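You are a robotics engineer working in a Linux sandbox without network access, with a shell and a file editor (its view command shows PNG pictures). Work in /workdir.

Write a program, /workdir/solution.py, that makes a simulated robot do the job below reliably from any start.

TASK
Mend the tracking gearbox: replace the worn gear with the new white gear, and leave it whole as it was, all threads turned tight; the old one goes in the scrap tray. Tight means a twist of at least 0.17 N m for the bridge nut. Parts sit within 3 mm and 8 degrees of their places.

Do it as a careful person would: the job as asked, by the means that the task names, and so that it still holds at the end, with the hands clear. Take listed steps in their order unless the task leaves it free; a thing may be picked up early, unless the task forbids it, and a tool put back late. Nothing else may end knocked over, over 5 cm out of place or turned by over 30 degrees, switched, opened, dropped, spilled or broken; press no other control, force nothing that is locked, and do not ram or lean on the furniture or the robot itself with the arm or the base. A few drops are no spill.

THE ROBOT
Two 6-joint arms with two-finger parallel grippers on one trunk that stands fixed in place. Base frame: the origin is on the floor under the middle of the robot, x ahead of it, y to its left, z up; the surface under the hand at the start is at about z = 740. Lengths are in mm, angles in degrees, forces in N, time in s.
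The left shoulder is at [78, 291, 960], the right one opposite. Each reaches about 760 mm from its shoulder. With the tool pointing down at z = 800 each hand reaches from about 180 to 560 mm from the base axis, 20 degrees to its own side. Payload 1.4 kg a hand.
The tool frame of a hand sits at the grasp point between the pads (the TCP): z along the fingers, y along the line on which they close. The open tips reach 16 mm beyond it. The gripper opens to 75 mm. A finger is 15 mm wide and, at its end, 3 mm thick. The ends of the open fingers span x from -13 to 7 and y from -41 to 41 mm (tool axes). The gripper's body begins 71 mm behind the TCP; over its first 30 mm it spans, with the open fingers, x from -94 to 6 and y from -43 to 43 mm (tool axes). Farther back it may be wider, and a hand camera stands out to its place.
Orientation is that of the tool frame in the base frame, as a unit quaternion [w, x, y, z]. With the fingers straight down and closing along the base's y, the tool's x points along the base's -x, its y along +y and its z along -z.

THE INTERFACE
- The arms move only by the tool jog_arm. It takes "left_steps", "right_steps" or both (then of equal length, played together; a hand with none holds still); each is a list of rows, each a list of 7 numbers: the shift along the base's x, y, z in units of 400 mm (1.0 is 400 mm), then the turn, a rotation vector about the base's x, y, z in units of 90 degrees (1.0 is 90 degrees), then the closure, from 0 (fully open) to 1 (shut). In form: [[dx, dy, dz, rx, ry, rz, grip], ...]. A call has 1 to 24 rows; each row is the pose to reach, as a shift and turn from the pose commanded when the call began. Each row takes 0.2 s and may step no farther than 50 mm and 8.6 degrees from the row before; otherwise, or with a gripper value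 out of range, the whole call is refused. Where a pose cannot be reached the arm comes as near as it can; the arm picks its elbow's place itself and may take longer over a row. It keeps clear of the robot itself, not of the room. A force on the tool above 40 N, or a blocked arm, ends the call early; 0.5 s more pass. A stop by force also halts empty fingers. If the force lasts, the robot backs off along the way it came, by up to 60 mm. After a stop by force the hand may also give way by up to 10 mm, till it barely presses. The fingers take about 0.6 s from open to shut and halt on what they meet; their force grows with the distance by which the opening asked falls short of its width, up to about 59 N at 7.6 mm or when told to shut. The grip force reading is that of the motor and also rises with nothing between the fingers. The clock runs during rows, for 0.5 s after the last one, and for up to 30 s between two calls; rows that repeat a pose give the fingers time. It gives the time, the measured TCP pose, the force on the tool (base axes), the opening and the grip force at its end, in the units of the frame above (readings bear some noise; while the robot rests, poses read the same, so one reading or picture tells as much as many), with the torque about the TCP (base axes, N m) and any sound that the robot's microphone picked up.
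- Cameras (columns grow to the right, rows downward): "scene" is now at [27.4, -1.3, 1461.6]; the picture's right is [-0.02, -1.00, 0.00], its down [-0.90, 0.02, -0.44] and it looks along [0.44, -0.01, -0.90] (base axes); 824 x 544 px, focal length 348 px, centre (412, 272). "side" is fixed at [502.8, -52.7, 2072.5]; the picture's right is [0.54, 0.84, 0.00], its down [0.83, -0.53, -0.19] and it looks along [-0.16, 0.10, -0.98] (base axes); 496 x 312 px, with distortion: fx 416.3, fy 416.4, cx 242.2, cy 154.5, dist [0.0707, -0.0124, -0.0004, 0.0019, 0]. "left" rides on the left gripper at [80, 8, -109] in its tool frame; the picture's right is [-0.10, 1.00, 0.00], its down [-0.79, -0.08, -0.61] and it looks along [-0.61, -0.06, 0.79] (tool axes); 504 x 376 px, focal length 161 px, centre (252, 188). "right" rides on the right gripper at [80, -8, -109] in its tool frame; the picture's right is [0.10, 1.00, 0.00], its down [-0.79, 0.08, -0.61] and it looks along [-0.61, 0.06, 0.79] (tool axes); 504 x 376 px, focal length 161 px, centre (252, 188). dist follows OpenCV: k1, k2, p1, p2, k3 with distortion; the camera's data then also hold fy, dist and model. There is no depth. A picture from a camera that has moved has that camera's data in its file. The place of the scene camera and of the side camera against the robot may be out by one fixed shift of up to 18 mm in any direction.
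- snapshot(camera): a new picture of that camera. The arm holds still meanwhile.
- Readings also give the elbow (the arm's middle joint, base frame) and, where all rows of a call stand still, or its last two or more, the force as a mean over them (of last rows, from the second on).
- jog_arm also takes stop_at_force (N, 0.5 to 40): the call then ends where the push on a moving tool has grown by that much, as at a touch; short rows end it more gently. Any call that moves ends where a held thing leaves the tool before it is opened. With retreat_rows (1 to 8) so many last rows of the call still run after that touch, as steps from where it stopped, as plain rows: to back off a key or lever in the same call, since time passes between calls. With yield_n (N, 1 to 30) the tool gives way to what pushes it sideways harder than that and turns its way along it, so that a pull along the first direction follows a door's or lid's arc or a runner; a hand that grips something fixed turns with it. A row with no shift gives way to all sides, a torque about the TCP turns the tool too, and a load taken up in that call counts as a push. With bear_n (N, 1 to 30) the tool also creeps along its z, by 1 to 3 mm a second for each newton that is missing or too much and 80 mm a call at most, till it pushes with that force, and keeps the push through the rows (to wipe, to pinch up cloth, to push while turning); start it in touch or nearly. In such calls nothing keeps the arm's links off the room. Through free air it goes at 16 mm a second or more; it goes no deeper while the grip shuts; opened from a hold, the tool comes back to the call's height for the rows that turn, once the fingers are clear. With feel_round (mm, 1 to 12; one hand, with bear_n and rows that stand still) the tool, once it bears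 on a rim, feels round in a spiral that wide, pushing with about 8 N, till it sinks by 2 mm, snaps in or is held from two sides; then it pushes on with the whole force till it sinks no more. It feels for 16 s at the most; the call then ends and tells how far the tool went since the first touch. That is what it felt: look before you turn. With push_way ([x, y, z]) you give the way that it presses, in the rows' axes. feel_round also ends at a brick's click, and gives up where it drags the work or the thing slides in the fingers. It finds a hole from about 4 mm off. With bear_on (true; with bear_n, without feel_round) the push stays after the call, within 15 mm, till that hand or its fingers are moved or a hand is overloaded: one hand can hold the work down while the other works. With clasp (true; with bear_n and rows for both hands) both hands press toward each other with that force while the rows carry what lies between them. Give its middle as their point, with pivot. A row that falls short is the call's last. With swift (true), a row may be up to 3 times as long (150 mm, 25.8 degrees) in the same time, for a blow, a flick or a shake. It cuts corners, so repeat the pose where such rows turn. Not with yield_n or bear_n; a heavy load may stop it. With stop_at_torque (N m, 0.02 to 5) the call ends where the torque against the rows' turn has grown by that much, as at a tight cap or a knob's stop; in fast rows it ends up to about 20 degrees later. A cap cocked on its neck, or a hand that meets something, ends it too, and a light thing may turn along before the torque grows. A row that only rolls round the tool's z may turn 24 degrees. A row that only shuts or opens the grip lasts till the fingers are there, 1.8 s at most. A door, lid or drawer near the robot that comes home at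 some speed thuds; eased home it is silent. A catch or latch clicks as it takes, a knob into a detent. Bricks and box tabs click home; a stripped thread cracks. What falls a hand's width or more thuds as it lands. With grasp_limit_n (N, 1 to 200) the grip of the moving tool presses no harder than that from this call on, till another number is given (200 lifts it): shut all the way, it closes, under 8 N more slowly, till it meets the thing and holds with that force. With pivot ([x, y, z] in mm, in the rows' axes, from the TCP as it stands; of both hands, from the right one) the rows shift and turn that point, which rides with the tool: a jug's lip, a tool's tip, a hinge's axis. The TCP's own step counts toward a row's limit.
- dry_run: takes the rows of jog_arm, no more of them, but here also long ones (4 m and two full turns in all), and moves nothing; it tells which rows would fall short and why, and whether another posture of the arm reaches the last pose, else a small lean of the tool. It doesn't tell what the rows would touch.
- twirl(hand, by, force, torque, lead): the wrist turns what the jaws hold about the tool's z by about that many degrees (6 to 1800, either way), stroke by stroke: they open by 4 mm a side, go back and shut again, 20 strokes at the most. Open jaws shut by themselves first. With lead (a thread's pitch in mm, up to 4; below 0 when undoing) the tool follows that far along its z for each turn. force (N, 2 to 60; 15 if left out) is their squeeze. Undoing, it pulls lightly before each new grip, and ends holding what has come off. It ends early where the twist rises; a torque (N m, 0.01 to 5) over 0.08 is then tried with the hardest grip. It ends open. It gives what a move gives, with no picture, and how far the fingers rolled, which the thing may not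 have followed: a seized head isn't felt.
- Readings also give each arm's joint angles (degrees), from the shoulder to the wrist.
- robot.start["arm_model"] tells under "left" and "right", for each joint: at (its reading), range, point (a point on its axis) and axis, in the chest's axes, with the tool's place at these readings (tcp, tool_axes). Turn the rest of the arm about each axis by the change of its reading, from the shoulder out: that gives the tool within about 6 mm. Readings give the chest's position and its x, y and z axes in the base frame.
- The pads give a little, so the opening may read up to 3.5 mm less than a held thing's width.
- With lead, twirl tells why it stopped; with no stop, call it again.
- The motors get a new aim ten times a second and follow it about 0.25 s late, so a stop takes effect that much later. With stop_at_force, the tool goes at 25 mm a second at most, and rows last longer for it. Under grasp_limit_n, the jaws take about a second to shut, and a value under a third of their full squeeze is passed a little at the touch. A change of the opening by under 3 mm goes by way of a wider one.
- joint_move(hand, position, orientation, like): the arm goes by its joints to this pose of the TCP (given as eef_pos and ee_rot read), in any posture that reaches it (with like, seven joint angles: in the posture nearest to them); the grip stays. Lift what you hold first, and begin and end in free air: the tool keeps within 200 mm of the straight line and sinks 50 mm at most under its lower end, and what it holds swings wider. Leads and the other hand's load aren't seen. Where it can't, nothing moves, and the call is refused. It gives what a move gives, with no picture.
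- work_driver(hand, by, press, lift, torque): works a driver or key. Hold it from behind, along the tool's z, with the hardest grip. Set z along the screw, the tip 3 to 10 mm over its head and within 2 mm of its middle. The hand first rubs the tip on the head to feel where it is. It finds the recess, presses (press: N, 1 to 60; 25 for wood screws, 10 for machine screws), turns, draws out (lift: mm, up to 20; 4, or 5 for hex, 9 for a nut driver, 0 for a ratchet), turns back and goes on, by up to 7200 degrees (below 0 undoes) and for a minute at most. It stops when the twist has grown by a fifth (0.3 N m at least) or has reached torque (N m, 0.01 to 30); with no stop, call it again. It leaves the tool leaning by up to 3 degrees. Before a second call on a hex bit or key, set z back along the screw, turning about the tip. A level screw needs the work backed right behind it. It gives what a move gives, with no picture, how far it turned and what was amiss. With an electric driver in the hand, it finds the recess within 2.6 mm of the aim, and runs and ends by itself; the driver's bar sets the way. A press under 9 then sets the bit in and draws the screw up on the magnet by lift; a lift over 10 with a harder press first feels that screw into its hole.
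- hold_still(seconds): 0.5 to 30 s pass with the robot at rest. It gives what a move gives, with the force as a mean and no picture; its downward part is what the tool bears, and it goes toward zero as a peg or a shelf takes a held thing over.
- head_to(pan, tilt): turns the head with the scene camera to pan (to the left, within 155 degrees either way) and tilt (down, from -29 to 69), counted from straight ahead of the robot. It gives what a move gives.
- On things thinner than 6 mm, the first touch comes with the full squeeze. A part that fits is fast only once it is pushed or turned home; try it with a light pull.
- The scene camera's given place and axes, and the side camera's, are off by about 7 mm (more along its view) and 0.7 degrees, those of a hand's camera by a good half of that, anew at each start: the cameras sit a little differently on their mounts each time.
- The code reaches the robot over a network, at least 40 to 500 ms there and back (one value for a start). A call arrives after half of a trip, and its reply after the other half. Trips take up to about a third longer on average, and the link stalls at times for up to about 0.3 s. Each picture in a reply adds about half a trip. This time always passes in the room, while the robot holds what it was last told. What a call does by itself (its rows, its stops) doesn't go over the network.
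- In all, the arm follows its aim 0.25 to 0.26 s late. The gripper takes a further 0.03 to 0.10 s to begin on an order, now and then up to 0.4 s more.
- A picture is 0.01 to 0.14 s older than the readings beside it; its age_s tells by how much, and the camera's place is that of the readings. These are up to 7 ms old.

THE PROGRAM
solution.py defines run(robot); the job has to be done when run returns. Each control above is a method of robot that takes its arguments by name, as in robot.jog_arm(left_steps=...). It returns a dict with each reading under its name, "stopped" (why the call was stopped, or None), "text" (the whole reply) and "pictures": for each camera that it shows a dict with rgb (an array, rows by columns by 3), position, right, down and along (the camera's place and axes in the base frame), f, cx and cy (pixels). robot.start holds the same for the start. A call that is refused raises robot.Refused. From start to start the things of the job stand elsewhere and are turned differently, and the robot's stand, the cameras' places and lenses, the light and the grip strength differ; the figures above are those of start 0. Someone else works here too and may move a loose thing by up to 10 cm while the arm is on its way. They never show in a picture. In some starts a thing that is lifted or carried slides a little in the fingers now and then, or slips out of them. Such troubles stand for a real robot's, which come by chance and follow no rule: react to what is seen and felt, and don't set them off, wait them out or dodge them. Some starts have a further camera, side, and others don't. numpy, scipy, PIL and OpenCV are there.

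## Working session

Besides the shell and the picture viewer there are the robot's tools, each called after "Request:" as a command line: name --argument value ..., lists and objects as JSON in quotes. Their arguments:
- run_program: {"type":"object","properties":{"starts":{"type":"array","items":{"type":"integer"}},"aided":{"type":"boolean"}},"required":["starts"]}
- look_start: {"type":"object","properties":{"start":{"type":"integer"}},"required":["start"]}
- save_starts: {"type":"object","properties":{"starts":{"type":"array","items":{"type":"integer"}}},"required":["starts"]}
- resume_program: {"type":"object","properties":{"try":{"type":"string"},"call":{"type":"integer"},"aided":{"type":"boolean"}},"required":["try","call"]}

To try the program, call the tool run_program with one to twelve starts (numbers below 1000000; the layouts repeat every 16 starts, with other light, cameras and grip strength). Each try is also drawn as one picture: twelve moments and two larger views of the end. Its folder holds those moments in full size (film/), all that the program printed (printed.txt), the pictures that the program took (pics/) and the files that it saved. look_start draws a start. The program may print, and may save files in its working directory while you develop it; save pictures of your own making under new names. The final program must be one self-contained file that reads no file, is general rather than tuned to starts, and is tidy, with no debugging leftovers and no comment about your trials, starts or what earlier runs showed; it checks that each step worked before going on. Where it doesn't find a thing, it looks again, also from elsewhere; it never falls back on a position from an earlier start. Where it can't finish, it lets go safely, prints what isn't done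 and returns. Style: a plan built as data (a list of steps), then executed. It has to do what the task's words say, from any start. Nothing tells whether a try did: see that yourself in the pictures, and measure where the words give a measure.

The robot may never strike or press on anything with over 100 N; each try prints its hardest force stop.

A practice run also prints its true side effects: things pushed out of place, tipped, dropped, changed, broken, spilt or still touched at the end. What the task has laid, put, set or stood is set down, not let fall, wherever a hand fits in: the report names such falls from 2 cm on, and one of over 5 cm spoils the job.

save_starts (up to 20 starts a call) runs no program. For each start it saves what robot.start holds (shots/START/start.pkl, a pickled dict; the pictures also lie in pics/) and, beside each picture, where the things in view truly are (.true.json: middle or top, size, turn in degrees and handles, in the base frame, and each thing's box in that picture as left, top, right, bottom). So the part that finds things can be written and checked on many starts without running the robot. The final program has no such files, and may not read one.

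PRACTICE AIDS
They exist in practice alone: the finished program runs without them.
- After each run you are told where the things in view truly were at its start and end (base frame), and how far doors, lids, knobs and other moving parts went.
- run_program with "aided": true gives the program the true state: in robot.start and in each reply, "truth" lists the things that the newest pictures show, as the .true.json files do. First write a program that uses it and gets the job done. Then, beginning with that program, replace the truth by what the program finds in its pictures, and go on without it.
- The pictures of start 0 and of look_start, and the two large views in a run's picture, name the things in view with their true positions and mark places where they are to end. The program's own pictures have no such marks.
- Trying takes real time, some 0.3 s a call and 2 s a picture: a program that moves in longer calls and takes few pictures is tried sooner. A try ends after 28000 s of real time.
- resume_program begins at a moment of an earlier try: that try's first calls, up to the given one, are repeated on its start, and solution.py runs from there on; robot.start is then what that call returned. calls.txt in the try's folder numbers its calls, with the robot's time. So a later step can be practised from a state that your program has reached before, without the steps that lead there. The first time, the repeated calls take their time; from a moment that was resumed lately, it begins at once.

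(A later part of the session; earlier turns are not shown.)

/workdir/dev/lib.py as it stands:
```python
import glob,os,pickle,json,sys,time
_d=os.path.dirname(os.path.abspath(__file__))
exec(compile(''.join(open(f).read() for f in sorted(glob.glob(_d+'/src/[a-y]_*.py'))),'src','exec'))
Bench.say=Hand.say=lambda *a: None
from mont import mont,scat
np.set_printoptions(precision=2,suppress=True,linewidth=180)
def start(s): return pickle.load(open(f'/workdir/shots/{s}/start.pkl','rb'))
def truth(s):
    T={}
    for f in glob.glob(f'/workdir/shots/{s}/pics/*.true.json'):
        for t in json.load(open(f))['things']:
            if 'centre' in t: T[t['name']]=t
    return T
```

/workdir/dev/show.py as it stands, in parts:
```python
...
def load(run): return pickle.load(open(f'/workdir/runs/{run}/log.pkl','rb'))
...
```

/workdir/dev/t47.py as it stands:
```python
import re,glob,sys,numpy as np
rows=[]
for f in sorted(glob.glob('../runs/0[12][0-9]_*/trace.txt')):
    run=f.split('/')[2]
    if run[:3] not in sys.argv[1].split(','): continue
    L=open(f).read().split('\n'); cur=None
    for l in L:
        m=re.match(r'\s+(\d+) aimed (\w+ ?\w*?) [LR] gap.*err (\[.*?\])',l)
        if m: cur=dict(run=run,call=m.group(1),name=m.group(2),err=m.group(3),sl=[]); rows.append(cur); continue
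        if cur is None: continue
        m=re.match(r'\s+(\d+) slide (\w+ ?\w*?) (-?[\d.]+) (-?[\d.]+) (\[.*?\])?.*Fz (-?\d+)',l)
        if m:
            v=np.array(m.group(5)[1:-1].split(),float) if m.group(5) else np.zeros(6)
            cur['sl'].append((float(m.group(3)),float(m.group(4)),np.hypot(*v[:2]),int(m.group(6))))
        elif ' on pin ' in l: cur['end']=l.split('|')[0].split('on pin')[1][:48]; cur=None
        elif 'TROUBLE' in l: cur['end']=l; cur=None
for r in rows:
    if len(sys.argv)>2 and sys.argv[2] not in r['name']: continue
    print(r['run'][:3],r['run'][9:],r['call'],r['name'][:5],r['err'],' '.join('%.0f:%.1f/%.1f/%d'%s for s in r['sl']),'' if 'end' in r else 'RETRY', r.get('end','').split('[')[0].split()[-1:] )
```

```bash
cd /workdir/dev; sed -n 1,60p show.py; cat src/c_vision.py
```

```text
from lib import *
from PIL import Image,ImageDraw
def load(run): return pickle.load(open(f'/workdir/runs/{run}/log.pkl','rb'))
def pictures(L): return {n:list(r['pictures'].values())[0] for n,name,kw,r in L['log'] if name=='snapshot'}
def overlay(pic,fits,scale=2,guess=False,crop=None):
    v=View(pic); im=Image.fromarray(np.asarray(pic['rgb'],np.uint8)); im=im.resize((im.width*scale,im.height*scale),Image.BICUBIC); d=ImageDraw.Draw(im)
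    for f in fits:
        v.free=np.unpackbits(f['free'])[:v.free.size].reshape(v.free.shape).astype(np.float32)
        S=[Solid(*x) for x in f['solids']]; O=[(T,[Solid(*x) for x in SS]) for T,SS in f['others']]
        for fr,col in ([(f['guess'],(255,0,255))] if guess else [])+[(f['frame'],(0,255,0))]:
            p,px,n,c=v.visible_edges(fr,S,O)
            for a,b in (px+.5)*scale-.5: d.point((round(a),round(b)),fill=col)
    if crop: im=im.crop([c*scale for c in crop])
    return im
if __name__=='__main__':
    import argparse
    ap=argparse.ArgumentParser(); ap.add_argument('run'); ap.add_argument('pics',nargs='*',type=int); ap.add_argument('-s',type=int,default=1); ap.add_argument('-c',type=int,default=3); ap.add_argument('-g',action='store_true'); ap.add_argument('-n',action='store_true'); ap.add_argument('--crop',type=int,nargs=4)
    a=ap.parse_args(); L=load(a.run); P=pictures(L)
    ns=a.pics or list(P)
    print(list(P))
    ims=[overlay(P[n],[] if a.n else [f for f in L['fits'] if f['pic']==n],a.s,a.g,a.crop) for n in ns]
    for f in L['fits']:
        if f['pic'] in ns: print(f['pic'],f['solids'][0][1],f['matched'],round(f['share'],2))
    mont(ims,a.c,labels=ns)
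# ---------------------------------------------------------------- pictures

def shade(rgb):
    """Two colour ratios and a weak brightness term, all logarithmic, so shadows count for little."""
    log = np.log(np.asarray(rgb, np.float32) + 12)
    red, green, blue = log[..., 0], log[..., 1], log[..., 2]
    return np.stack([red - green, blue - green, 0.12 * red + 0.24 * green + 0.04 * blue], -1)


COLOUR_NAMES = list(COLOURS)
SHADES = shade([COLOURS[name] for name in COLOUR_NAMES])


def likeness(shades, colour):
    """From 0 to 1, how well each shade fits a named colour."""
    return np.exp(-8 * np.sum((shades - SHADES[COLOUR_NAMES.index(colour)]) ** 2, -1))


def votes_for(shades, colour, expected):
    """From -1 to 1, whether each shade is a named colour rather than the numbered one expected there."""
    sought, behind = SHADES[COLOUR_NAMES.index(colour)], SHADES[expected]
    way, offset = sought - behind, shades - (sought + behind) / 2
    square = np.sum(way ** 2, -1) + 1e-6
    along = np.sum(offset * way, -1) / square
    aside = np.linalg.norm(offset - np.clip(along, -0.5, 1)[..., None] * way, axis=-1)
    votes = np.minimum(np.clip(4 * along, -1, 1), np.clip(3 - aside / 0.12, -0.5, 1)) * np.minimum(square / 0.04, 1)
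    glint = (colour == "brass") * (shades[..., 1] < -0.1) * np.clip((shades[..., 2] - 2.03) / 0.1, 0, 1)
    return votes + glint * np.maximum(0.5 - votes, 0)


# frame: the fitted pose in the camera's frame; information: how firmly the edges
# fix it, about centre; matched: edge points that were found; share: their part of all.
Fit = namedtuple("Fit", "frame centre information matched share")


class View:
    """One picture. A body is a pair (pose in the camera's frame, solids)."""

    def __init__(self, picture):
        self.image = np.asarray(picture["rgb"], np.float32)
        self.shades = shade(self.image)
        woody = (np.abs(self.shades[..., 0] - 0.25) < 0.22) & (self.shades[..., 1] < -0.15)
        if woody.mean() > 0.05:
            self.shades += np.float32([0.19, -0.34, 1.92]) - np.median(self.shades[woody], 0)
        self.focal = picture["f"]
        self.middle = np.array([picture["cx"], picture["cy"]]) - 0.5
        axes = np.array([picture["right"], picture["down"], picture["along"]], float).T
        self.given = pose(turn(turn_of(axes)), picture["position"])
        self.free = np.ones(self.image.shape[:2], np.float32)

    def project(self, points):
        return self.focal * points[..., :2] / np.maximum(points[..., 2:], 1.0) + self.middle

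    def rays(self, pixels):
        return np.concatenate([(pixels - self.middle) / self.focal, np.ones(pixels.shape[:-1] + (1,))], -1)

    @staticmethod
    def sample(image, pixels, how=cv2.INTER_CUBIC):
        pixels = pixels.astype(np.float32)
        return cv2.remap(image, pixels[..., 0], pixels[..., 1], how, borderMode=cv2.BORDER_CONSTANT)

    def is_free(self, pixels):
        return self.sample(self.free, pixels[None], cv2.INTER_LINEAR)[0] > 0.99

    def hide(self, hulls, frame):
        """Leaves out what lies behind these convex pieces."""
        hidden = np.zeros(self.free.shape, np.uint8)
        for hull in hulls:
            pixels = np.clip(self.project(apply(frame, hull)), -4000, 4000)
            cv2.fillConvexPoly(hidden, cv2.convexHull(np.round(pixels).astype(np.int32)), 1)
        self.free[cv2.dilate(hidden, np.ones((5, 5), np.uint8)) > 0] = 0

    def cast(self, bodies, pixels):
        """Depth and colour number of the nearest solid at each pixel; the ground is wood."""
        rays = self.rays(pixels)
        depth, colour = np.full(len(rays), np.inf), np.zeros(len(rays), int)
        for frame, solids in bodies:
            back = inverse(frame)
            local = rays @ back[:3, :3].T
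            for solid in solids:
                met = ray_depth(solid, back[:3, 3], local)
                nearer = met < depth
                depth[nearer], colour[nearer] = met[nearer], COLOUR_NAMES.index(solid.colour)
        return depth, colour

    def from_above(self, camera, centre, span, cell):
        """The shades on a level square round the centre, what of it is in view, and its points."""
        steps = np.arange(-span, span + cell / 2, cell)
        points = centre + np.stack(np.meshgrid(steps, steps, [0.0], indexing="ij"), -1)[:, :, 0]
        pixels = self.project(apply(inverse(camera), points))
        shades, free = (self.sample(image, pixels, cv2.INTER_LINEAR) for image in (self.shades, self.free))
        return shades, free, points

    def normals(self, frame, edges):
        """Where edge points fall in the picture, and the outward direction there."""
        points = edges[:, :3]
        pixels = self.project(apply(frame, points))
        along = self.project(apply(frame, points + 0.05 * edges[:, 3:6])) - pixels
        outward = self.project(apply(frame, points + 0.05 * edges[:, 6:9])) - pixels
        normal = np.c_[along[:, 1], -along[:, 0]] / (np.linalg.norm(along, axis=1)[:, None] + 1e-12)
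        return pixels, normal * np.sign(np.sum(normal * outward, 1))[:, None]

    def measure(self, pixels, normal, contrast, reach):
        """Finds, along each normal, the edge with the expected contrast; gives places and weights."""
        steps = np.arange(-reach - 2, reach + 2.01, 0.25)
        lines = pixels[:, None] + steps[None, :, None] * normal[:, None]
        aside = np.c_[-normal[:, 1], normal[:, 0]][:, None]
        shades, colours = (sum(self.sample(image, lines + k * aside) for k in (-1, 0, 1)) / 3
                           for image in (self.shades, self.image))
        steps, rows = steps[6:-6], np.arange(len(pixels))
        strength = np.einsum("ijk,ik->ij", shades[:, :-12] - shades[:, 12:],
                             contrast / np.sum(contrast ** 2, 1)[:, None])
        best = np.argmax(np.minimum(strength, 1) * (1 - 0.3 * (steps / reach) ** 2) + 0.2 * strength, 1)
        jump = colours[rows, best] - colours[rows, best + 12]
        slope = np.maximum(np.einsum("ijk,ik->ij", colours[:, 4:-8] - colours[:, 8:-4], jump), 0) ** 2
        offset = steps[best]
        for _ in range(4):
            weight = slope * np.exp(-0.5 * ((steps - offset[:, None]) / 1.2) ** 2) + 1e-9
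            offset = (weight * steps).sum(1) / weight.sum(1)
        weight = np.clip((strength[rows, best] - 0.15) / 0.3, 0, 1) * (np.abs(offset) < reach)
        return pixels + offset[:, None] * normal, weight

    def visible_edges(self, frame, solids, others):
        """The body's edge points that should show, with their pixels, normals and contrasts."""
        eye = inverse(frame)[:3, 3]
        edges = np.vstack([outline(solid, eye) for solid in solids if solid.edges])
        pixels, normal = self.normals(frame, edges)
        depth = apply(frame, edges[:, :3])[:, 2]
        size = np.array(self.free.shape[::-1])
        keep = (depth > 20) & np.all((pixels > 6) & (pixels < size - 7), 1) & self.is_free(pixels)
        points, pixels, normal, depth = edges[keep, :3], pixels[keep], normal[keep], depth[keep]
        probes = np.vstack([pixels + k * normal for k in (-1.3, -0.15, 0.15, 1.5)])
        met, colour = (a.reshape(4, -1) for a in self.cast([(frame, solids)] + list(others), probes))
        contrast = SHADES[colour[1]] - SHADES[colour[2]]
        keep = (np.all(met[1:3] > depth - 3, 0) & (colour[0] == colour[1]) & (colour[2] == colour[3])
                & (np.linalg.norm(contrast, axis=1) > 0.15))
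        return points[keep], pixels[keep], normal[keep], contrast[keep]

    def solve(self, frame, guess, centre, doubt, points, found, normal, weight, scale):
        """The pose that brings the points onto their edges, held near the guess by its doubt (a covariance)."""
        stiffness = np.linalg.inv(doubt)
        for _ in range(5):
            seen = apply(frame, points)
            miss = np.sum(normal * (self.project(seen) - found), 1)
            slope = np.c_[normal, -np.sum(normal * seen[:, :2], 1) / seen[:, 2]] * self.focal / seen[:, 2:]
            jacobian = np.c_[slope, np.cross(seen - centre, slope)]
            trust = weight / (1 + (miss / scale) ** 2)
            information = jacobian.T @ (jacobian * trust[:, None])
            motion = frame @ inverse(guess)
            strayed = np.r_[apply(motion, centre) - centre, turn_of(motion[:3, :3])]
            step = np.linalg.solve(information + stiffness, -jacobian.T @ (trust * miss) - stiffness @ strayed)
            frame = twist(step, centre) @ frame
        matched = int(np.sum((weight > 0.3) & (np.abs(miss) < 1.5 * np.maximum(1, self.focal / seen[:, 2]))))
        return Fit(frame, centre, information, matched, matched / len(points))

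    def fit(self, guess, solids, others, centre, doubt, reaches=(5, 3, 2.5), start=None):
        """Fits a body's edges to the picture."""
        fit = Fit(guess if start is None else start, centre, np.zeros((6, 6)), 0, 0.0)
        for reach in reaches:
            points, pixels, normal, contrast = self.visible_edges(fit.frame, solids, others)
            if len(points) < 8:
                return fit._replace(matched=0, share=0.0)
            found, weight = self.measure(pixels, normal, contrast, reach)
            fit = self.solve(fit.frame, guess, centre, doubt, points, found, normal,
                             weight * self.is_free(found), 0.22 * reach)
        return fit

    def search(self, guess, solids, span=50, angles=(-6, -3, 0, 3, 6), scales=(0.93, 1, 1.07)):
        """A rough pose for a body that may lie up to span pixels from the guess, by its colours."""
        height, width = self.free.shape
        pixels = np.stack(np.meshgrid(np.arange(0, width, 2), np.arange(0, height, 2)), -1) + 0.5
        shape, pad = pixels.shape[:2], span // 2
        depth, colour = (a.reshape(shape) for a in self.cast([(guess, solids)], pixels.reshape(-1, 2)))
        rows, columns = np.nonzero(np.isfinite(depth))
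        if len(rows) < 10:
            return guess
        near = cv2.dilate(np.isfinite(depth).astype(np.float32), np.ones((9, 9), np.uint8))
        shades, free = (cv2.resize(a, shape[::-1], interpolation=cv2.INTER_AREA) for a in (self.shades, self.free))
        maps = {c: np.pad((likeness(shades, COLOUR_NAMES[c]) - 0.3) * free, pad) for c in np.unique(colour[near > 0])}
        best, motion = -np.inf, None
        for angle in angles:
            for scale in scales:
                warp, score = cv2.getRotationMatrix2D((columns.mean(), rows.mean()), angle, scale), 0
                for c, like in maps.items():
                    patch = cv2.warpAffine((colour == c) * near, warp, shape[::-1])
                    score = score + cv2.matchTemplate(like, patch, cv2.TM_CCORR) / np.sqrt(patch.sum() + 20) / scale
                _, top, _, place = cv2.minMaxLoc(score)
                if top > best:
                    best, motion = top, warp + np.c_[np.zeros((2, 2)), np.array(place) - pad]
        some = np.linspace(0, len(rows) - 1, 200).astype(int)
        rows, columns = rows[some], columns[some]
        points = self.rays(pixels[rows, columns]) * depth[rows, columns][:, None]
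        target = 2 * np.c_[columns, rows, np.ones(len(rows))] @ motion.T + 0.5

        def misses(step):
            off = self.project(apply(twist(step), points)) - target
            return np.r_[off.ravel() / 30, step[:3] / 10, step[3:] / 0.06]
        return twist(least_squares(misses, np.zeros(6)).x) @ guess


def spread(mm, degrees):
    """A pose's covariance from its scatter in place and in turn (one number or three each)."""
    return np.diag(np.r_[np.broadcast_to(mm, 3), np.radians(np.broadcast_to(degrees, 3))] ** 2)


def turned(covariance, rotation):
    both = np.kron(np.eye(2), rotation)
    return both @ covariance @ both.T


def find_mount(views, gaps, nominal):
    """Where the camera sits on its hand, from the fingers' edges in some of its pictures."""
    guess = inverse(nominal)
    edges = [finger_edges(gap) for gap in gaps]
    shifts = np.stack(np.meshgrid(*[np.arange(-12.0, 12.1)] * 3), -1).reshape(-1, 3)
    score = -3e-4 * len(views) * np.sum(shifts ** 2, 1)
    for view, edge in zip(views, edges):
        normal = view.normals(guess, edge)[1]
        pixels = view.project(apply(guess, edge[:, :3])[None] + shifts[:, None])
        light = cv2.GaussianBlur(view.shades[..., 2], (0, 0), 0.8)
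        step = view.sample(light, pixels + 1.8 * normal) - view.sample(light, pixels - 1.8 * normal)
        score += np.clip(step / 0.3, -0.3, 1).mean(1)
    frame = shift(*shifts[score.argmax()]) @ guess
    for reach in (3, 2.5, 2.5):
        columns = []
        for view, edge in zip(views, edges):
            pixels, normal = view.normals(frame, edge)
            found, weight = view.measure(pixels, normal, np.tile([-0.1, 0.15, -0.35], (len(edge), 1)), reach)
            columns.append((edge[:, :3], found, normal, weight))
        fit = views[0].solve(frame, guess, np.zeros(3), spread(4, 0.25),
                             *(np.concatenate(column) for column in zip(*columns)), 0.5)
        frame = fit.frame
    return inverse(frame), fit.share


def peaks(score, count, apart):
    """The cells of the highest peaks of a map, at least so many cells apart."""
    score, found = score.copy(), []
    for _ in range(count):
        _, top, _, (column, row) = cv2.minMaxLoc(score)
        found.append((top, (row, column)))
        cv2.circle(score, (column, row), int(apart), -1e9, -1)
    return found


def find_gearbox(view, solids, table):
    """The gearbox's pose from the scene camera, starting from its blue and orange gears; or None."""
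    shades, free, points = view.from_above(view.given, np.array([420.0, 0, table + 60]), 420, 2)
    blue, orange = (cv2.blur(likeness(shades, colour) * free, (13, 13)) for colour in ("blue", "orange"))
    cool = ((shades[..., 1] > -0.12) & (shades[..., 0] < 0.12) & (shades[..., 2] < 2.0) & (free > 0.9))
    best = None
    for _, cell in peaks(blue * cv2.dilate(orange, np.ones((45, 45), np.uint8)), 3, 30):
        offsets = points[..., :2] - points[cell][:2]
        distance = np.linalg.norm(offsets, axis=-1)
        cloud = offsets[cool & (distance < 135)]
        if len(cloud) < 100:
            continue
        along = np.linalg.eigh(np.cov(cloud.T))[1][:, 1]
        along *= -np.sign(np.sum((orange * (distance < 70))[..., None] * offsets, (0, 1)) @ along)
        guess = pose(turn(UP * np.arctan2(-along[0], along[1])), (*points[cell][:2], table + 9)) @ shift(y=-SHAFTS[1])
        guess = inverse(view.given) @ guess
        start = view.search(guess, solids, 30, (-12, -8, -4, 0, 4, 8, 12), (1,))
        fit = view.fit(guess, solids, [], guess[:3, 3], turned(spread(25, (0.7, 0.7, 15)), guess[:3, :3]),
                       (5, 4, 3, 2.5, 2), start)
        if fit.share > 0.55 and (best is None or fit.matched > best.matched):
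            best = fit
    return best


def colour_peaks(view, camera, solids, centre, span, known, board, count=3):
    """Level poses near the centre and round the board where the picture has a thing's colour in its shape."""
    main = solids[0]
    height = max(s.high for s in solids) / 2 if not main.round else main.high
    shades, free, points = view.from_above(camera, centre + height * UP, span, 2)
    pixels = view.project(apply(inverse(camera), points)).reshape(-1, 2)
    expected = view.cast([(inverse(camera) @ place, body) for place, body in known], pixels)[1]
    like = (votes_for(shades, main.colour, expected.reshape(free.shape)) * free).astype(np.float32)
    like[inside(SURROUNDS, board, points) < 0] = 0
    steps = 2.0 * np.arange(-int(main.b * 0.71) - 6, int(main.b * 0.71) + 7)
    x, y = np.meshgrid(steps, steps, indexing="ij")
    found = []
    for yaw in np.radians([0] if main.round else np.arange(-90, 90, 6) if main.a != main.b else np.arange(-45, 45, 9)):
        across, along = x * np.cos(yaw) + y * np.sin(yaw), y * np.cos(yaw) - x * np.sin(yaw)
        outside = np.hypot(x, y) - main.a if main.round else np.maximum(abs(across) - main.a, abs(along) - main.b)
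        inner, ring = outside < 0, (outside > 3) & (outside < 10)
        score = cv2.filter2D(like, -1, inner / inner.sum() - 0.6 * ring / ring.sum(), borderType=cv2.BORDER_CONSTANT)
        found += [(top, yaw, points[cell] - height * UP) for top, cell in peaks(score, count, main.a)]
    best = []
    for top, yaw, place in sorted(found, key=lambda item: -item[0]):
        if top > -0.15 and all(np.linalg.norm(place - other[:3, 3]) > main.a for other in best):
            best.append(pose(turn(yaw * UP), place))
    return best[:count]


class Patch:
    """The part of a picture round a guessed pose of a thing, to judge other poses by."""

    def __init__(self, view, camera, solids, guess, known):
        self.view, self.solids, self.back = view, solids, inverse(camera)
        rim = view.project(apply(self.back @ guess, footprint(solids) * (1.7, 1.7 if solids[0].round else 1.2, 1)))
        size = np.array(view.free.shape[::-1])
        low, high = np.clip(rim.min(0) - 8, 0, size - 1), np.clip(rim.max(0) + 8, 1, size)
        step = max(1.0, np.sqrt(np.prod(high - low) / 3000))
        pixels = np.stack(np.meshgrid(*(np.arange(a, b, step) for a, b in zip(low, high))), -1).reshape(-1, 2)
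        self.pixels, free = pixels, view.is_free(pixels)
        self.depth, expected = view.cast([(self.back @ place, body) for place, body in known], pixels)
        self.depth[~free] = 0
        self.shades = view.shades[tuple(np.round(pixels).astype(int).clip(0, size - 1).T[::-1])]
        self.votes = votes_for(self.shades, solids[0].colour, expected) * free

    def cover(self, place):
        """The pixels of the thing's faces and of its holes at a pose, and the share of it that is not hidden."""
        depth, colour = self.view.cast([(self.back @ place, self.solids)], self.pixels)
        shown, holes = depth < self.depth, colour == COLOUR_NAMES.index("hole")
        return shown & ~holes, shown & holes, shown.sum() / max(np.isfinite(depth).sum(), 1)

    def overlap(self, place):
        """From 0 to 1, how well the thing at this pose shows and covers the pixels of its colour, and no others."""
        face, holes, shown = self.cover(place)
        if face.sum() < 20:
            return 0.0
        dark = np.clip((np.median(self.shades[face, 2]) - self.shades[holes, 2]) / 0.25, 0, 1)
        ayes, noes = np.maximum(self.votes, 0), np.maximum(-self.votes, 0)
        return min(shown / 0.7, 1) * (0.85 * ayes[face].sum() / (ayes[~holes].sum() + noes[face].sum() + 1)
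                                      + 0.15 * (dark.sum() + 2) / (len(dark) + 4))

    def nut_marks(self, place):
        """A nut's outline is much the same any way up. This rates a pose by where its dark hole shows,
        and by the end that faces the camera: its top looks even, its collar does not."""
        face, holes, _ = self.cover(place)
        if face.sum() < 20:
            return 0.0
        dark = np.clip((np.median(self.shades[face, 2]) - self.shades[:, 2] - 0.1) / 0.15, 0, 1)
        in_hole = (dark[holes].sum() + 0.6) / (dark[face | holes].sum() + 2)
        frame = self.back @ place
        facing = -frame[:3, 2] @ frame[:3, 3] / np.linalg.norm(frame[:3, 3])
        ring = [(radius * np.cos(angle), radius * np.sin(angle), NUT[0].high if facing > 0 else NUT[0].low)
                for radius in (6, 7.5, 9) for angle in np.radians(np.arange(0, 360, 15))]
        shades = self.view.sample(self.view.shades, self.view.project(apply(frame, ring))[None], cv2.INTER_LINEAR)
        wrong_end = np.clip(0.5 + np.sign(facing) * (np.std(shades[..., 2]) - 0.031) / 0.02, 0, 1)
        return 0.4 * (in_hole - 0.3) - 0.3 * wrong_end * (abs(facing) > 0.45)

    def score(self, place):
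        return self.overlap(place) + (self.nut_marks(place) if self.solids is NUT else 0)

    def likeliest(self, heights, count=4):
        """Poses of a round thing, its middle at one of the heights, that cover the patch's colour: flat and askew."""
        camera, ayes = inverse(self.back), np.maximum(self.votes, 0) + 1e-9
        target = ayes @ self.pixels / ayes.sum()
        for _ in range(3):
            near = ayes * np.exp(-4.5 * np.sum(((self.pixels - target) / np.ptp(self.pixels, axis=0)) ** 2, 1))
            target = near @ self.pixels / near.sum()
        ray = camera[:3, :3] @ self.view.rays(target)
        places = [pose(rotation, camera[:3, 3] + ray * (height - camera[2, 3]) / ray[2]
                       - middle_of(pose(rotation), self.solids)) for rotation in attitudes() for height in heights]
        places.sort(key=self.overlap, reverse=True)
        askew = []
        for place in places:
            if abs(place[2, 2]) < 0.99 and all(place[:3, 2] @ other[:3, 2] < 0.7 for other in askew):
                askew.append(place)
        return [next(place for place in places if way * place[2, 2] > 0.99) for way in (1, -1)] + askew[:count]
```

```bash
cd /workdir/dev; python3 show.py 023_start163 667 673 677 683 686 707 -s 4 -c 3 --crop 190 130 330 250 | tail -n +2
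```

```text
667 dark 195 0.63
667 brass 42 0.69
673 dark 168 0.58
673 brass 46 0.75
677 brass 16 0.53
677 brass 14 0.56
677 dark 413 0.84
683 brass 16 0.53
683 brass 17 0.59
683 dark 429 0.91
686 brass 18 0.6
686 brass 19 0.66
686 dark 401 0.87
707 brass 14 0.47
707 brass 19 0.66
707 dark 388 0.85
```

View /workdir/pics/z.png

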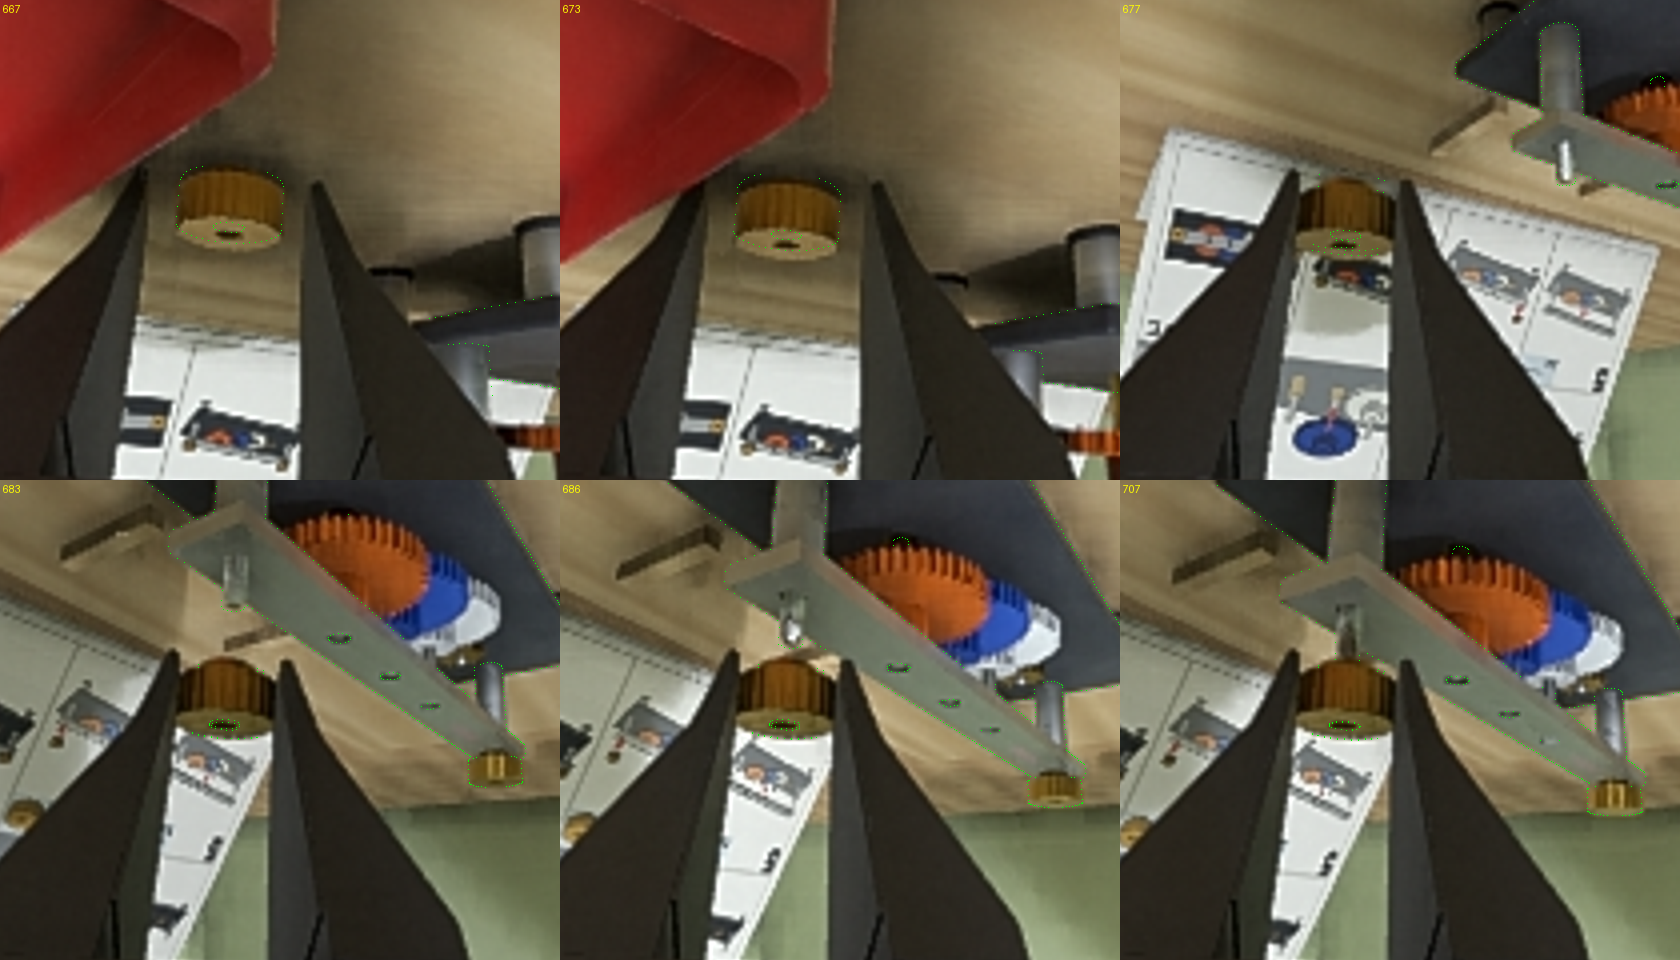

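```bash
cd /workdir/dev; cat > t48.py <<'E'
from show import *
run,a,b=sys.argv[1],int(sys.argv[2]),int(sys.argv[3])
L=load(run); s=None; last=None
for n,name,kw,r in L['log']:
    if name=='jog_arm': s='left' if 'left_steps' in kw else 'right'
    if a<=n<=b and name not in ('dry_run','snapshot'):
        j=np.array(r[s+'_joint angles'])[[0,1,3,4,5,6]]; p=np.array(r[s+'_eef_pos'])
        rows=np.array(kw.get(s+'_steps',np.zeros((0,7))))
        print(n,name[:4],'dz rows',(rows[:,2]*400).round(1) if len(rows)<9 else len(rows),'last xy',(rows[-1,:2]*400).round(1) if len(rows) else '','moved',(p-last[0]).round(1) if last else p,'dj',np.round(j-last[1],2).tolist() if last else j,'Fz',r[s+'_force'][2])
        last=(p,j)
E
python3 t48.py 023_start155 696 714; python3 t47.py 020,023 gear | awk '{print}' | cut -c1-170 | grep -E "RETRY|:.*:.*:.*:.*:" | head -30;  python3 t47.py 020,023 plate | cut -c1-170
```

```text
696 jog_ dz rows [ -2.5   1.1   2.4   1.7  -1.   -5.6 -14.3] last xy [108.1  98.3] moved [524.8 -31.8 886.1] dj [ 29.6  53.5  48.5  55.6  85.1 -13.6] Fz 1.5
697 hold dz rows [] last xy  moved [ 0.  -0.1 -0.2] dj [0.0, 0.0, 0.0, 0.0, 0.0, 0.0] Fz 0.6
699 jog_ dz rows [ -1.7  -5.5  -9.4 -13.2] last xy [-1.5 -2.3] moved [ -3.2  -2.6 -18.3] dj [-0.2, 0.1, 3.8, -2.9, -0.6, -0.8] Fz 1.5
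700 hold dz rows [] last xy  moved [-0.1 -0.1 -0.2] dj [0.0, 0.1, 0.0, 0.0, 0.0, 0.0] Fz 0.2
702 jog_ dz rows [ 14.8  14.8  14.8  -2.7  -5.9  -8.6 -10.3] last xy [-3.   1.5] moved [ 0.1 -0.4 -8.1] dj [-0.2, -0.2, 2.1, -2.1, -0.2, 0.2] Fz -3.9
703 hold dz rows [] last xy  moved [0.  0.1 0.3] dj [0.0, 0.0, 0.0, 0.0, 0.0, 0.0] Fz -2.8
704 jog_ dz rows [33.3 33.3 33.3 15.8 12.5  9.8  8.1] last xy [0.2 0.6] moved [-0.7  0.6 13.7] dj [0.1, -1.0, -1.2, 1.7, -0.1, -0.1] Fz 1.7
705 hold dz rows [] last xy  moved [ 0.   0.  -0.1] dj [0.0, 0.0, 0.0, 0.0, 0.0, 0.0] Fz 1.3
706 jog_ dz rows [16.7 16.7 16.7  4.2  1.  -1.6 -3.2] last xy [0.8 0.1] moved [ 1.7  0.  -1.1] dj [0.0, 0.1, 0.1, -0.5, 0.3, -0.2] Fz 1.9
707 hold dz rows [] last xy  moved [-0.3 -0.1 -0.7] dj [0.0, 0.0, 0.1, 0.0, 0.0, 0.0] Fz 0.5
708 hold dz rows [] last xy  moved [ 0.   0.1 -0.1] dj [0.0, 0.0, 0.0, 0.0, 0.0, 0.0] Fz 0.8
709 jog_ dz rows [23.2 23.2 23.2  5.8  2.6 -0.  -1.6] last xy [-0.4  0.2] moved [-0.8  0.2  0.4] dj [0.0, -0.1, 0.1, 0.1, -0.2, 0.1] Fz 1.0
710 hold dz rows [] last xy  moved [-0.1  0.1 -0.1] dj [0.0, 0.0, 0.0, 0.0, 0.0, 0.0] Fz 0.9
711 jog_ dz rows [22.9 22.9 22.9  5.5  2.3 -0.3 -1.9] last xy [ 0.4 -0.1] moved [ 0.7 -0.5 -2.9] dj [0.0, 0.4, -0.1, -0.1, 0.1, -0.1] Fz 1.2
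712 hold dz rows [] last xy  moved [ 0.   0.5 -0.2] dj [0.1, 0.1, 0.0, -0.1, 0.0, 0.1] Fz 0.7
713 hold dz rows [] last xy  moved [0. 0. 0.] dj [0.0, 0.0, 0.0, 0.0, 0.0, 0.0] Fz 0.3
714 jog_ dz rows [-3.2 -6.2 -9.3] last xy [ 0.5 -0.7] moved [ 0.8  0.4 -2.5] dj [0.0, 0.0, 0.5, -0.8, 0.0, 0.0] Fz 4.5
020 56 330 white [-0.9 -0.3  0.1] 36:42.5/1.2/6 36:42.5/1.6/6 36:42.6/2.5/7 52:51.6/0.5/-2 RETRY []
020 61 386 white [-0.4  1.4 -0.6] 36:42.0/0.3/3 36:42.0/4.0/1 36:42.0/4.7/5 52:55.8/3.9/0 RETRY []
023 107 385 white [ 0.4 -2.   0.2] 36:39.6/0.6/1 36:34.6/0.4/0 23:24.7/0.4/3 10:10.9/0.7/2 -3:-0.4/0.4/2  ['1.0']
023 123 386 white [-1.9 -0.2  0.1] 36:43.2/3.1/3 36:43.2/4.7/3 36:43.6/4.7/6 52:49.9/1.7/-3 RETRY []
023 131 408 white [-0.4 -0.4 -0.1] 36:35.4/0.2/1 23:27.3/0.9/0 10:16.1/0.1/2 10:14.0/0.3/2 -3:2.0/0.1/1  ['0.91']
023 131 451 blue  [ 0.3 -0.7 -0.3] 27:33.8/1.9/5 27:33.9/2.1/4 27:34.0/2.5/5 43:41.0/0.9/-2 RETRY []
023 132 354 white [-1.3 -0.3  0.1] 36:43.2/0.8/6 36:43.2/2.3/6 36:43.2/3.3/6 52:47.7/0.6/-2 RETRY []
023 132 367 white [-0.7 -0.2  0.1] 36:43.1/1.2/6 36:42.9/3.5/5 36:43.0/3.0/6 52:50.6/1.5/-2 RETRY []
023 132 387 white [-0.2  1.9  0.1] 36:43.1/0.7/5 36:43.1/4.1/6 36:42.8/3.6/5 52:51.6/1.5/-3 RETRY []
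023 132 399 white [-0.6  1.   0.9] 36:43.1/1.8/5 36:43.0/3.6/6 36:43.3/4.0/6 52:51.4/2.3/-2 RETRY []
023 132 412 white [0.  0.2 0.2] 36:42.3/0.9/6 36:42.7/3.6/6 36:42.6/3.1/6 52:49.6/1.6/-3 RETRY []
023 155 452 orang [-0.1 -0.8 -0.1] 18:23.9/1.8/2 18:24.4/3.3/3 18:24.4/4.2/5 34:34.5/1.5/-1 RETRY []
023 171 411 white [ 1.5  0.3 -0.3] 36:40.0/1.3/2 36:38.3/1.5/0 23:27.0/1.2/0 10:13.8/1.8/1 -3:0.8/1.4/1  ['0.96']
023 187 370 white [-0.3 -1.9 -1. ] 36:41.9/2.7/3 36:36.5/1.6/-1 23:23.9/1.3/1 10:12.2/1.3/2 -3:-0.9/1.3/3  ['0.9']
023 187 415 blue  [-0.2 -0.7 -0.1] 27:33.3/3.1/3 27:34.0/3.5/4 27:33.2/3.2/5 43:38.4/2.0/-3 RETRY []
020 49 466 plate [-0.2  0.5 -0.2] 12:13.0/0.4/0 4:5.9/0.4/1 -3:0.3/0.6/4  ['0.98']
020 50 418 plate [1.2 1.1 1.2] 12:13.1/0.5/2 4:7.3/0.6/1 -3:0.9/0.7/2  ['0.94']
020 51 529 plate [0.2 0.  0.7] 12:11.8/0.8/0 4:7.7/0.3/0 -3:0.5/0.5/2  ['0.96']
020 52 453 plate [0.3 1.1 0.9] 12:12.8/0.7/3 4:5.6/0.9/1 -3:1.5/1.4/2  ['0.93']
020 54 401 plate [0.7 0.9 0.2] 12:11.8/0.7/1 4:2.3/0.7/1 -3:0.1/0.6/0  ['0.92']
020 55 384 plate [-0.7 -0.3 -0.1] 12:12.4/0.6/1 4:5.4/0.7/0 -3:-0.1/0.6/3  ['0.97']
020 56 442 plate [-0.   0.2  0.8] 12:11.1/0.5/1 4:3.8/0.9/0 -3:0.5/0.5/4  ['0.94']
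020 57 447 plate [-0.4  0.7  1.2] 12:13.5/0.8/1 4:6.4/0.5/0 -3:0.5/0.5/3  ['0.95']
020 59 559 plate [ 0.7 -0.2  0.4] 12:13.7/0.3/0 4:7.3/0.6/2 -3:1.4/0.4/0  ['0.98']
020 61 510 plate [-0.3  1.   0.3] 12:12.5/0.8/1 4:5.1/0.6/1 -3:0.5/1.0/1  ['0.95']
020 62 441 plate [0.4 0.1 0.5] 12:14.5/1.0/1 4:6.5/0.2/0 -3:0.6/0.9/2  ['0.96']
020 63 407 plate [0.4 0.4 1.1] 12:12.1/1.4/0 4:4.6/0.9/1 -3:0.6/1.3/3  ['0.96']
023 107 509 plate [-0.6  0.   0.9] 12:11.9/2.1/0 4:3.5/1.9/-1 -3:0.4/2.8/1  ['0.95']
023 116 424 plate [-0.2  0.6  0.4] 12:13.7/0.9/0 4:6.3/1.6/1 -3:-0.0/1.0/1  ['0.98']
023 123 523 plate [-0.1  1.7  0.5] 12:19.4/1.0/4 12:19.6/1.8/4 12:19.7/3.5/3 28:29.2/2.2/-3  ["hand')"]
023 123 591 plate [-0.2  1.4  1.2] 12:11.5/0.5/0 4:0.9/0.9/1 -3:0.8/0.1/1  ['0.95']
023 131 602 plate [ 0.1 -0.4  0.1] 12:18.8/0.1/6 12:18.5/2.8/2 12:18.8/1.5/4 28:29.3/1.4/-2 RETRY []
023 131 621 plate [ 0.2 -0.4  0.2] 12:9.6/1.5/0 4:3.2/1.8/-1 -3:0.3/1.3/4  ['0.94']
023 132 566 plate [-0.2 -0.3  0.4] 12:14.2/0.6/1 4:5.8/0.7/1 -3:0.3/1.3/1  ['0.96']
023 147 456 plate [-0.5 -0.3  0.6] 12:16.3/1.3/1 12:13.9/0.2/-2 4:6.2/0.6/0 -3:0.5/0.4/2  ['0.91']
023 155 518 plate [-0.8 -0.3  0.5] 12:14.9/0.3/1 4:8.3/0.6/0 -3:1.0/0.8/1  ['0.98']
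023 163 478 plate [-0.  -0.6  0.9] 12:15.2/0.7/0 4:5.3/0.8/0 -3:1.0/1.4/3  ['0.95']
023 171 537 plate [1.3 0.2 0.3] 12:17.0/1.7/1 12:12.0/0.8/-2 4:9.7/1.7/0 -3:1.0/1.4/1  ['0.99']
023 187 512 plate [-1.3 -1.2  0.7] 12:19.3/0.8/6 12:19.0/2.0/2 12:19.4/3.4/4 28:30.7/1.7/-2 RETRY []
023 187 531 plate [-0.5 -0.9  0.2] 12:14.9/0.5/1 4:6.2/0.2/1 -3:0.1/0.8/2  ['0.96']
```

```bash
cd /workdir/dev; grep -n -B14 "TROUBLE.*in the way" ../runs/023_start123/trace.txt ../runs/023_start131/trace.txt | cut -d: -f2- | cut -c1-150 | sed -e 's/^.*trace.txt-//' ; python3 t48.py 023_start123 528 541
```

```text
373-  514 home [-1.9  0.8 -1.8  0.1  0.2 -0.2]
374-  516 home [ 0.9  0.4 -1.6  0.3  0.1  0.3]
375-  518 home [-1.1 -0.1 -2.6  0.3  0.1 -0.2]
376-  520 home [ 0.  -1.6  1.5 -0.1 -0.4 -0.1]
377-  523 home [-1.  -1.2 -1.6 -0.2  0.3 -0.1]
378-  523 aimed plate L gap 23.0 Fz -2 Mz -0.04 | true [-1 -3 94] yaw -90 tilt 1 err [-0.1  1.7  0.5] mytilt 0.4
379-  524 slide plate 12.0 19.38 [ 0.5  0.9  7.4 -0.  -0.1  0. ] lead 0 L gap 23.0 Fz 4 Mz -0.01 | true [-1 -3 93] yaw 
380-  526 slide plate 12.0 19.58 [ 1.8 -0.2  7.6 -0.1 -0.4  0.1] lead 0 L gap 23.0 Fz 4 Mz 0.02 | true [ 1 -4 93] yaw -
381-  528 slide plate 12.0 19.72 [ 3.   1.8  7.7 -0.2 -0.4  0.2] lead 0 L gap 23.0 Fz 3 Mz -0.04 | true [ 3 -1 93] yaw 
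382-  529 slide plate 28.0 29.16 [ 1.9  1.2  1.2  0.  -0.1  0.1] lead 0 L gap 23.0 Fz -3 Mz 0.02 | true [  4  -1 103] y
383-  532 hold plate 0.99 [-0.8 -0.  -0.1 -0.   0.4 -0. ] 0.99 [-1.  -0.   0.1 -0.   0.4 -0. ] L gap 23.0 Fz -0 Mz -0.0
384-  532 true  170 0.98  [-0.1  1.1 -0.5 -0.4  0.  -0. ] L gap 23.0 Fz -0 Mz -0.02 | chassis moved [0. 0. 0.] yaw 0 ti
385-  534 home [-0.9  0.7 -4.8  0.   0.4  0.2]
386-  536 home [ 1.5  1.   6.9 -0.2 -0.5 -0.3]
387:TROUBLE 536 Trouble('something is in the way of the left hand')
--
361-  504 home [-1.6  0.4 -2.   0.3  0.3  0.1]
362-  506 home [ 1.8 -2.6  3.  -0.4 -0.3 -0.1]
363-  509 home [-1.2 -0.4 -2.6 -0.   0.2 -0.2]
364-  512 home [ 1.4 -0.6  2.8 -0.1 -0.2  0.1]
365-  514 home [ 1.4  1.6 -2.3  0.1  0.1  0.1]
366-  514 aimed orange gear L gap 17.7 Fz 1 Mz -0.06 | true [  0 -49  85] yaw -87 tilt 1 err [ 1.3 -0.3  0.6] mytilt 0.
367-  515 slide orange gear 18.0 25.45 [ 0.1  0.7  7.4 -0.2 -0.4 -0. ] lead 0 L gap 17.7 Fz 5 Mz 0.00 | true [  0 -49  
368-  517 slide orange gear 18.0 25.39 [ 1.7 -1.1  7.3 -0.5 -0.9  0.1] lead 0 L gap 17.7 Fz 4 Mz 0.06 | true [  2 -51  
369-  519 slide orange gear 18.0 25.18 [ 0.2 -0.5  7.1 -0.3 -0.5 -0. ] lead 0 L gap 17.7 Fz 5 Mz -0.04 | true [  1 -49 
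370-  520 slide orange gear 34.0 37.36 [ 1.1 -0.7  3.3 -0.2 -0.3  0. ] lead 0 L gap 17.7 Fz -3 Mz 0.01 | true [  2 -50 
371-  523 hold orange gear 0.86 [-0.1  0.1  0.3  0.   0.4 -0. ] 0.95 [ 0.3  0.1  0.5 -0.   3.7  0. ] L gap 17.7 Fz 1 Mz
372-  523 true  245 0.79  [ 0.2  0.4  0.3 -0.   0.   0.1] L gap 17.7 Fz 1 Mz -0.04 | chassis moved [2. 0. 0.] yaw -1 ti
373-  527 home [-2.9  2.1 -2.6  0.3  0.5  0.1]
374-  529 home [ 2.2 -1.   6.7 -0.2 -0.6  0.1]
375:TROUBLE 529 Trouble('something is in the way of the left hand')
--
582-  820 home [ 0.6 -0.8 -0.5 -0.3 -0.1 -0.2]
583-  823 home [-0.  -0.2 -0.6  0.2 -0.2  0.1]
584-  823 aimed right nut L gap 23.4 Fz 0 Mz 0.00 | true [   0 -108   98] yaw -95 tilt 1 err [0.  2.8 1.8] mytilt 0.3
585-  824 slide right nut 6.0 15.31 [-0.2 -0.1  9.3 -0.4 -0.4 -0. ] lead 0 L gap 23.4 Fz 5 Mz -0.06 | true [   0 -108  
586-  826 slide right nut 6.0 14.99 [ 2.5 -2.6  8.9 -0.5 -0.7  0.2] lead 0 L gap 23.4 Fz 5 Mz 0.00 | true [   2 -111   
587-  828 slide right nut 6.0 16.05 [ 2.2 -0.4 10.  -0.8 -0.8 -0. ] lead 0 L gap 23.2 Fz 1 Mz -0.02 | true [   2 -109  
588-  829 slide right nut 22.0 28.76 [ 2.7 -0.4  6.7 -0.3 -0.6  0.1] lead 0 L gap 23.2 Fz -3 Mz 0.01 | true [   5 -110 
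589-  831 slide right nut 22.0 16.35 [-1.2  1.3 -5.6  0.4  0.7 -0. ] lead 0 L gap 23.2 Fz -2 Mz -0.04 | true [   0 -108
590-  834 hold right nut 1.0 [-1.8  0.  -0.1 -0.   0.1  0. ] 1.0 [-1.6  0.  -0.4 -0.   1.3 -0. ] L gap 23.2 Fz -2 Mz 0.
591-  834 true  207 1.0  [-0.1  0.3 -0.4  0.1  0.1 -0. ] L gap 23.2 Fz -2 Mz 0.01 | chassis moved [2. 1. 0.] yaw -1 til
592-  836 home [-0.6  1.1 -4.1  0.2  0.6  0.1]
593-  838 home [-1.2  0.7 -1.6  0.2  0.1 -0.1]
594-  840 home [ 0.6 -0.2  2.9 -0.3 -0.2 -0. ]
595-  842 home [ 1.8 -0.7  6.1 -0.1 -0.4 -0.2]
596:TROUBLE 842 Trouble('something is in the way of the left hand')
528 jog_ dz rows [ -4.1 -11.4 -14.2] last xy [-4.  -3.3] moved [527.8  71.2 857.4] dj [ 19.2  53.9  55.9  57.8  55.1 -66.6] Fz 3.4
529 jog_ dz rows [24.4 27.6 30.8] last xy [7.5 1.2] moved [ 2.2  1.2 10.7] dj [-0.2, 0.0, -2.4, 2.4, 0.0, -0.1] Fz -2.8
530 jog_ dz rows [-6.5 -9.6] last xy [-4.5 -0.6] moved [-2.7  0.2 -6.3] dj [0.2, -0.1, 1.5, -1.0, 0.4, 0.0] Fz -0.3
531 hold dz rows [] last xy  moved [-0.1  0.  -0.1] dj [0.0, 0.0, 0.0, 0.0, 0.0, 0.0] Fz -0.5
533 jog_ dz rows [ 12.8  12.8  12.8  -3.5  -6.5  -8.9 -10.4] last xy [-3.  -0.9] moved [-2.  -0.6 -6.3] dj [0.0, -0.3, 1.9, -1.6, -0.5, 0.2] Fz -0.7
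534 hold dz rows [] last xy  moved [-0.1  0.   0. ] dj [0.0, 0.0, 0.0, 0.0, 0.0, 0.0] Fz 0.7
535 jog_ dz rows [27.9 27.9 27.9 10.5  7.4  4.9  3.3] last xy [1.4 1. ] moved [ 2.5  0.5 11.7] dj [-0.1, -0.4, -1.6, 1.6, -0.1, -0.8] Fz 1.4
536 hold dz rows [] last xy  moved [ 0.   0.  -0.1] dj [0.0, 0.0, 0.0, 0.0, 0.0, 0.0] Fz 0.8
537 jog_ dz rows [0.] last xy [0. 0.] moved [-0.1  0.   0. ] dj [0.0, 0.0, 0.0, 0.0, 0.0, 0.0] Fz -0.2
538 jog_ dz rows [24.7 32.7 40.7] last xy [ 4.2 -0.2] moved [ 2.2 -0.1 28.3] dj [-0.1, 0.1, -6.7, 6.3, 0.1, 0.0] Fz -3.2
539 hold dz rows [] last xy  moved [ 0.1 -0.4  0.5] dj [0.1, 0.0, 0.0, 0.0, 0.0, 0.0] Fz -2.8
540 hold dz rows [] last xy  moved [ 0.  -0.3  0.2] dj [0.0, 0.0, -0.1, 0.0, 0.0, 0.0] Fz -2.4
541 hold dz rows [] last xy  moved [0.1 0.  0.1] dj [0.0, 0.0, 0.0, 0.0, 0.0, 0.0] Fz -2.8
```

```bash
cd /workdir/dev; cat > t49.py <<'E'
import re,glob,sys,numpy as np
np.set_printoptions(precision=2,suppress=True)
G={True:[],False:[]}
for f in sorted(glob.glob('../runs/0[12][0-9]_*/trace.txt')):
    run=f.split('/')[2]
    if run[:3] not in sys.argv[1].split(','): continue
    far=int(run[9:])%16 in (3,4,11)
    cur=[]
    for l in open(f):
        m=re.match(r'\s+(\d+) home \[(.*?)\]',l)
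        if m: cur.append(np.array(m.group(2).split(),float))
        elif cur: G[far].append(cur); cur=[]
for far in G:
    S=G[far]; print('far' if far else 'near',len(S),'lengths',np.bincount([len(s) for s in S]))
    for k in range(5):
        E=np.array([s[k] for s in S if len(s)>k])
        if len(E)<3: continue
        line='k=%d n=%d mean %s rms %s'%(k,len(E),E.mean(0)[:3],np.sqrt((E**2).mean(0))[:3])
        if k:
            P=np.array([s[k-1] for s in S if len(s)>k]); line+=' slope %s'%((P*E).sum(0)/(P*P).sum(0))
        print(line)
E
python3 t49.py 020,023,018
```

```text
far 354 lengths [  0 133  85  31  19  86]
k=0 n=354 mean [-0.16  0.16  0.18] rms [0.89 0.86 1.96]
k=1 n=221 mean [-0.09 -0.07  0.02] rms [0.91 0.72 1.93] slope [-0.26 -0.03  0.07 -0.14  0.   -0.38]
k=2 n=136 mean [-0.07 -0.1   0.03] rms [0.96 0.69 1.86] slope [-0.28 -0.23 -0.29 -0.29 -0.18 -0.38]
k=3 n=105 mean [ 0.03 -0.06  0.09] rms [0.91 0.59 2.15] slope [-0.21 -0.02  0.03 -0.16 -0.12 -0.22]
k=4 n=86 mean [0.25 0.   0.4 ] rms [0.97 0.78 2.08] slope [-0.11 -0.01 -0.21 -0.2  -0.07 -0.36]
near 183 lengths [ 0 94 32 18 12 27]
k=0 n=183 mean [-0.18 -0.09  0.34] rms [0.74 0.92 1.55]
k=1 n=89 mean [-0.07 -0.17 -0.08] rms [0.74 0.67 1.44] slope [-0.25 -0.2  -0.07 -0.23 -0.03 -0.5 ]
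k=2 n=57 mean [ 0.    0.1  -0.01] rms [0.71 0.61 1.3 ] slope [-0.14 -0.04 -0.21 -0.16 -0.28 -0.42]
k=3 n=39 mean [0.03 0.05 0.47] rms [0.73 0.74 1.67] slope [-0.4  -0.27 -0.32 -0.18 -0.17 -0.37]
k=4 n=27 mean [-0.13 -0.07 -0.44] rms [0.55 0.73 1.6 ] slope [-0.14 -0.26 -0.25 -0.31  0.49 -0.86]
```

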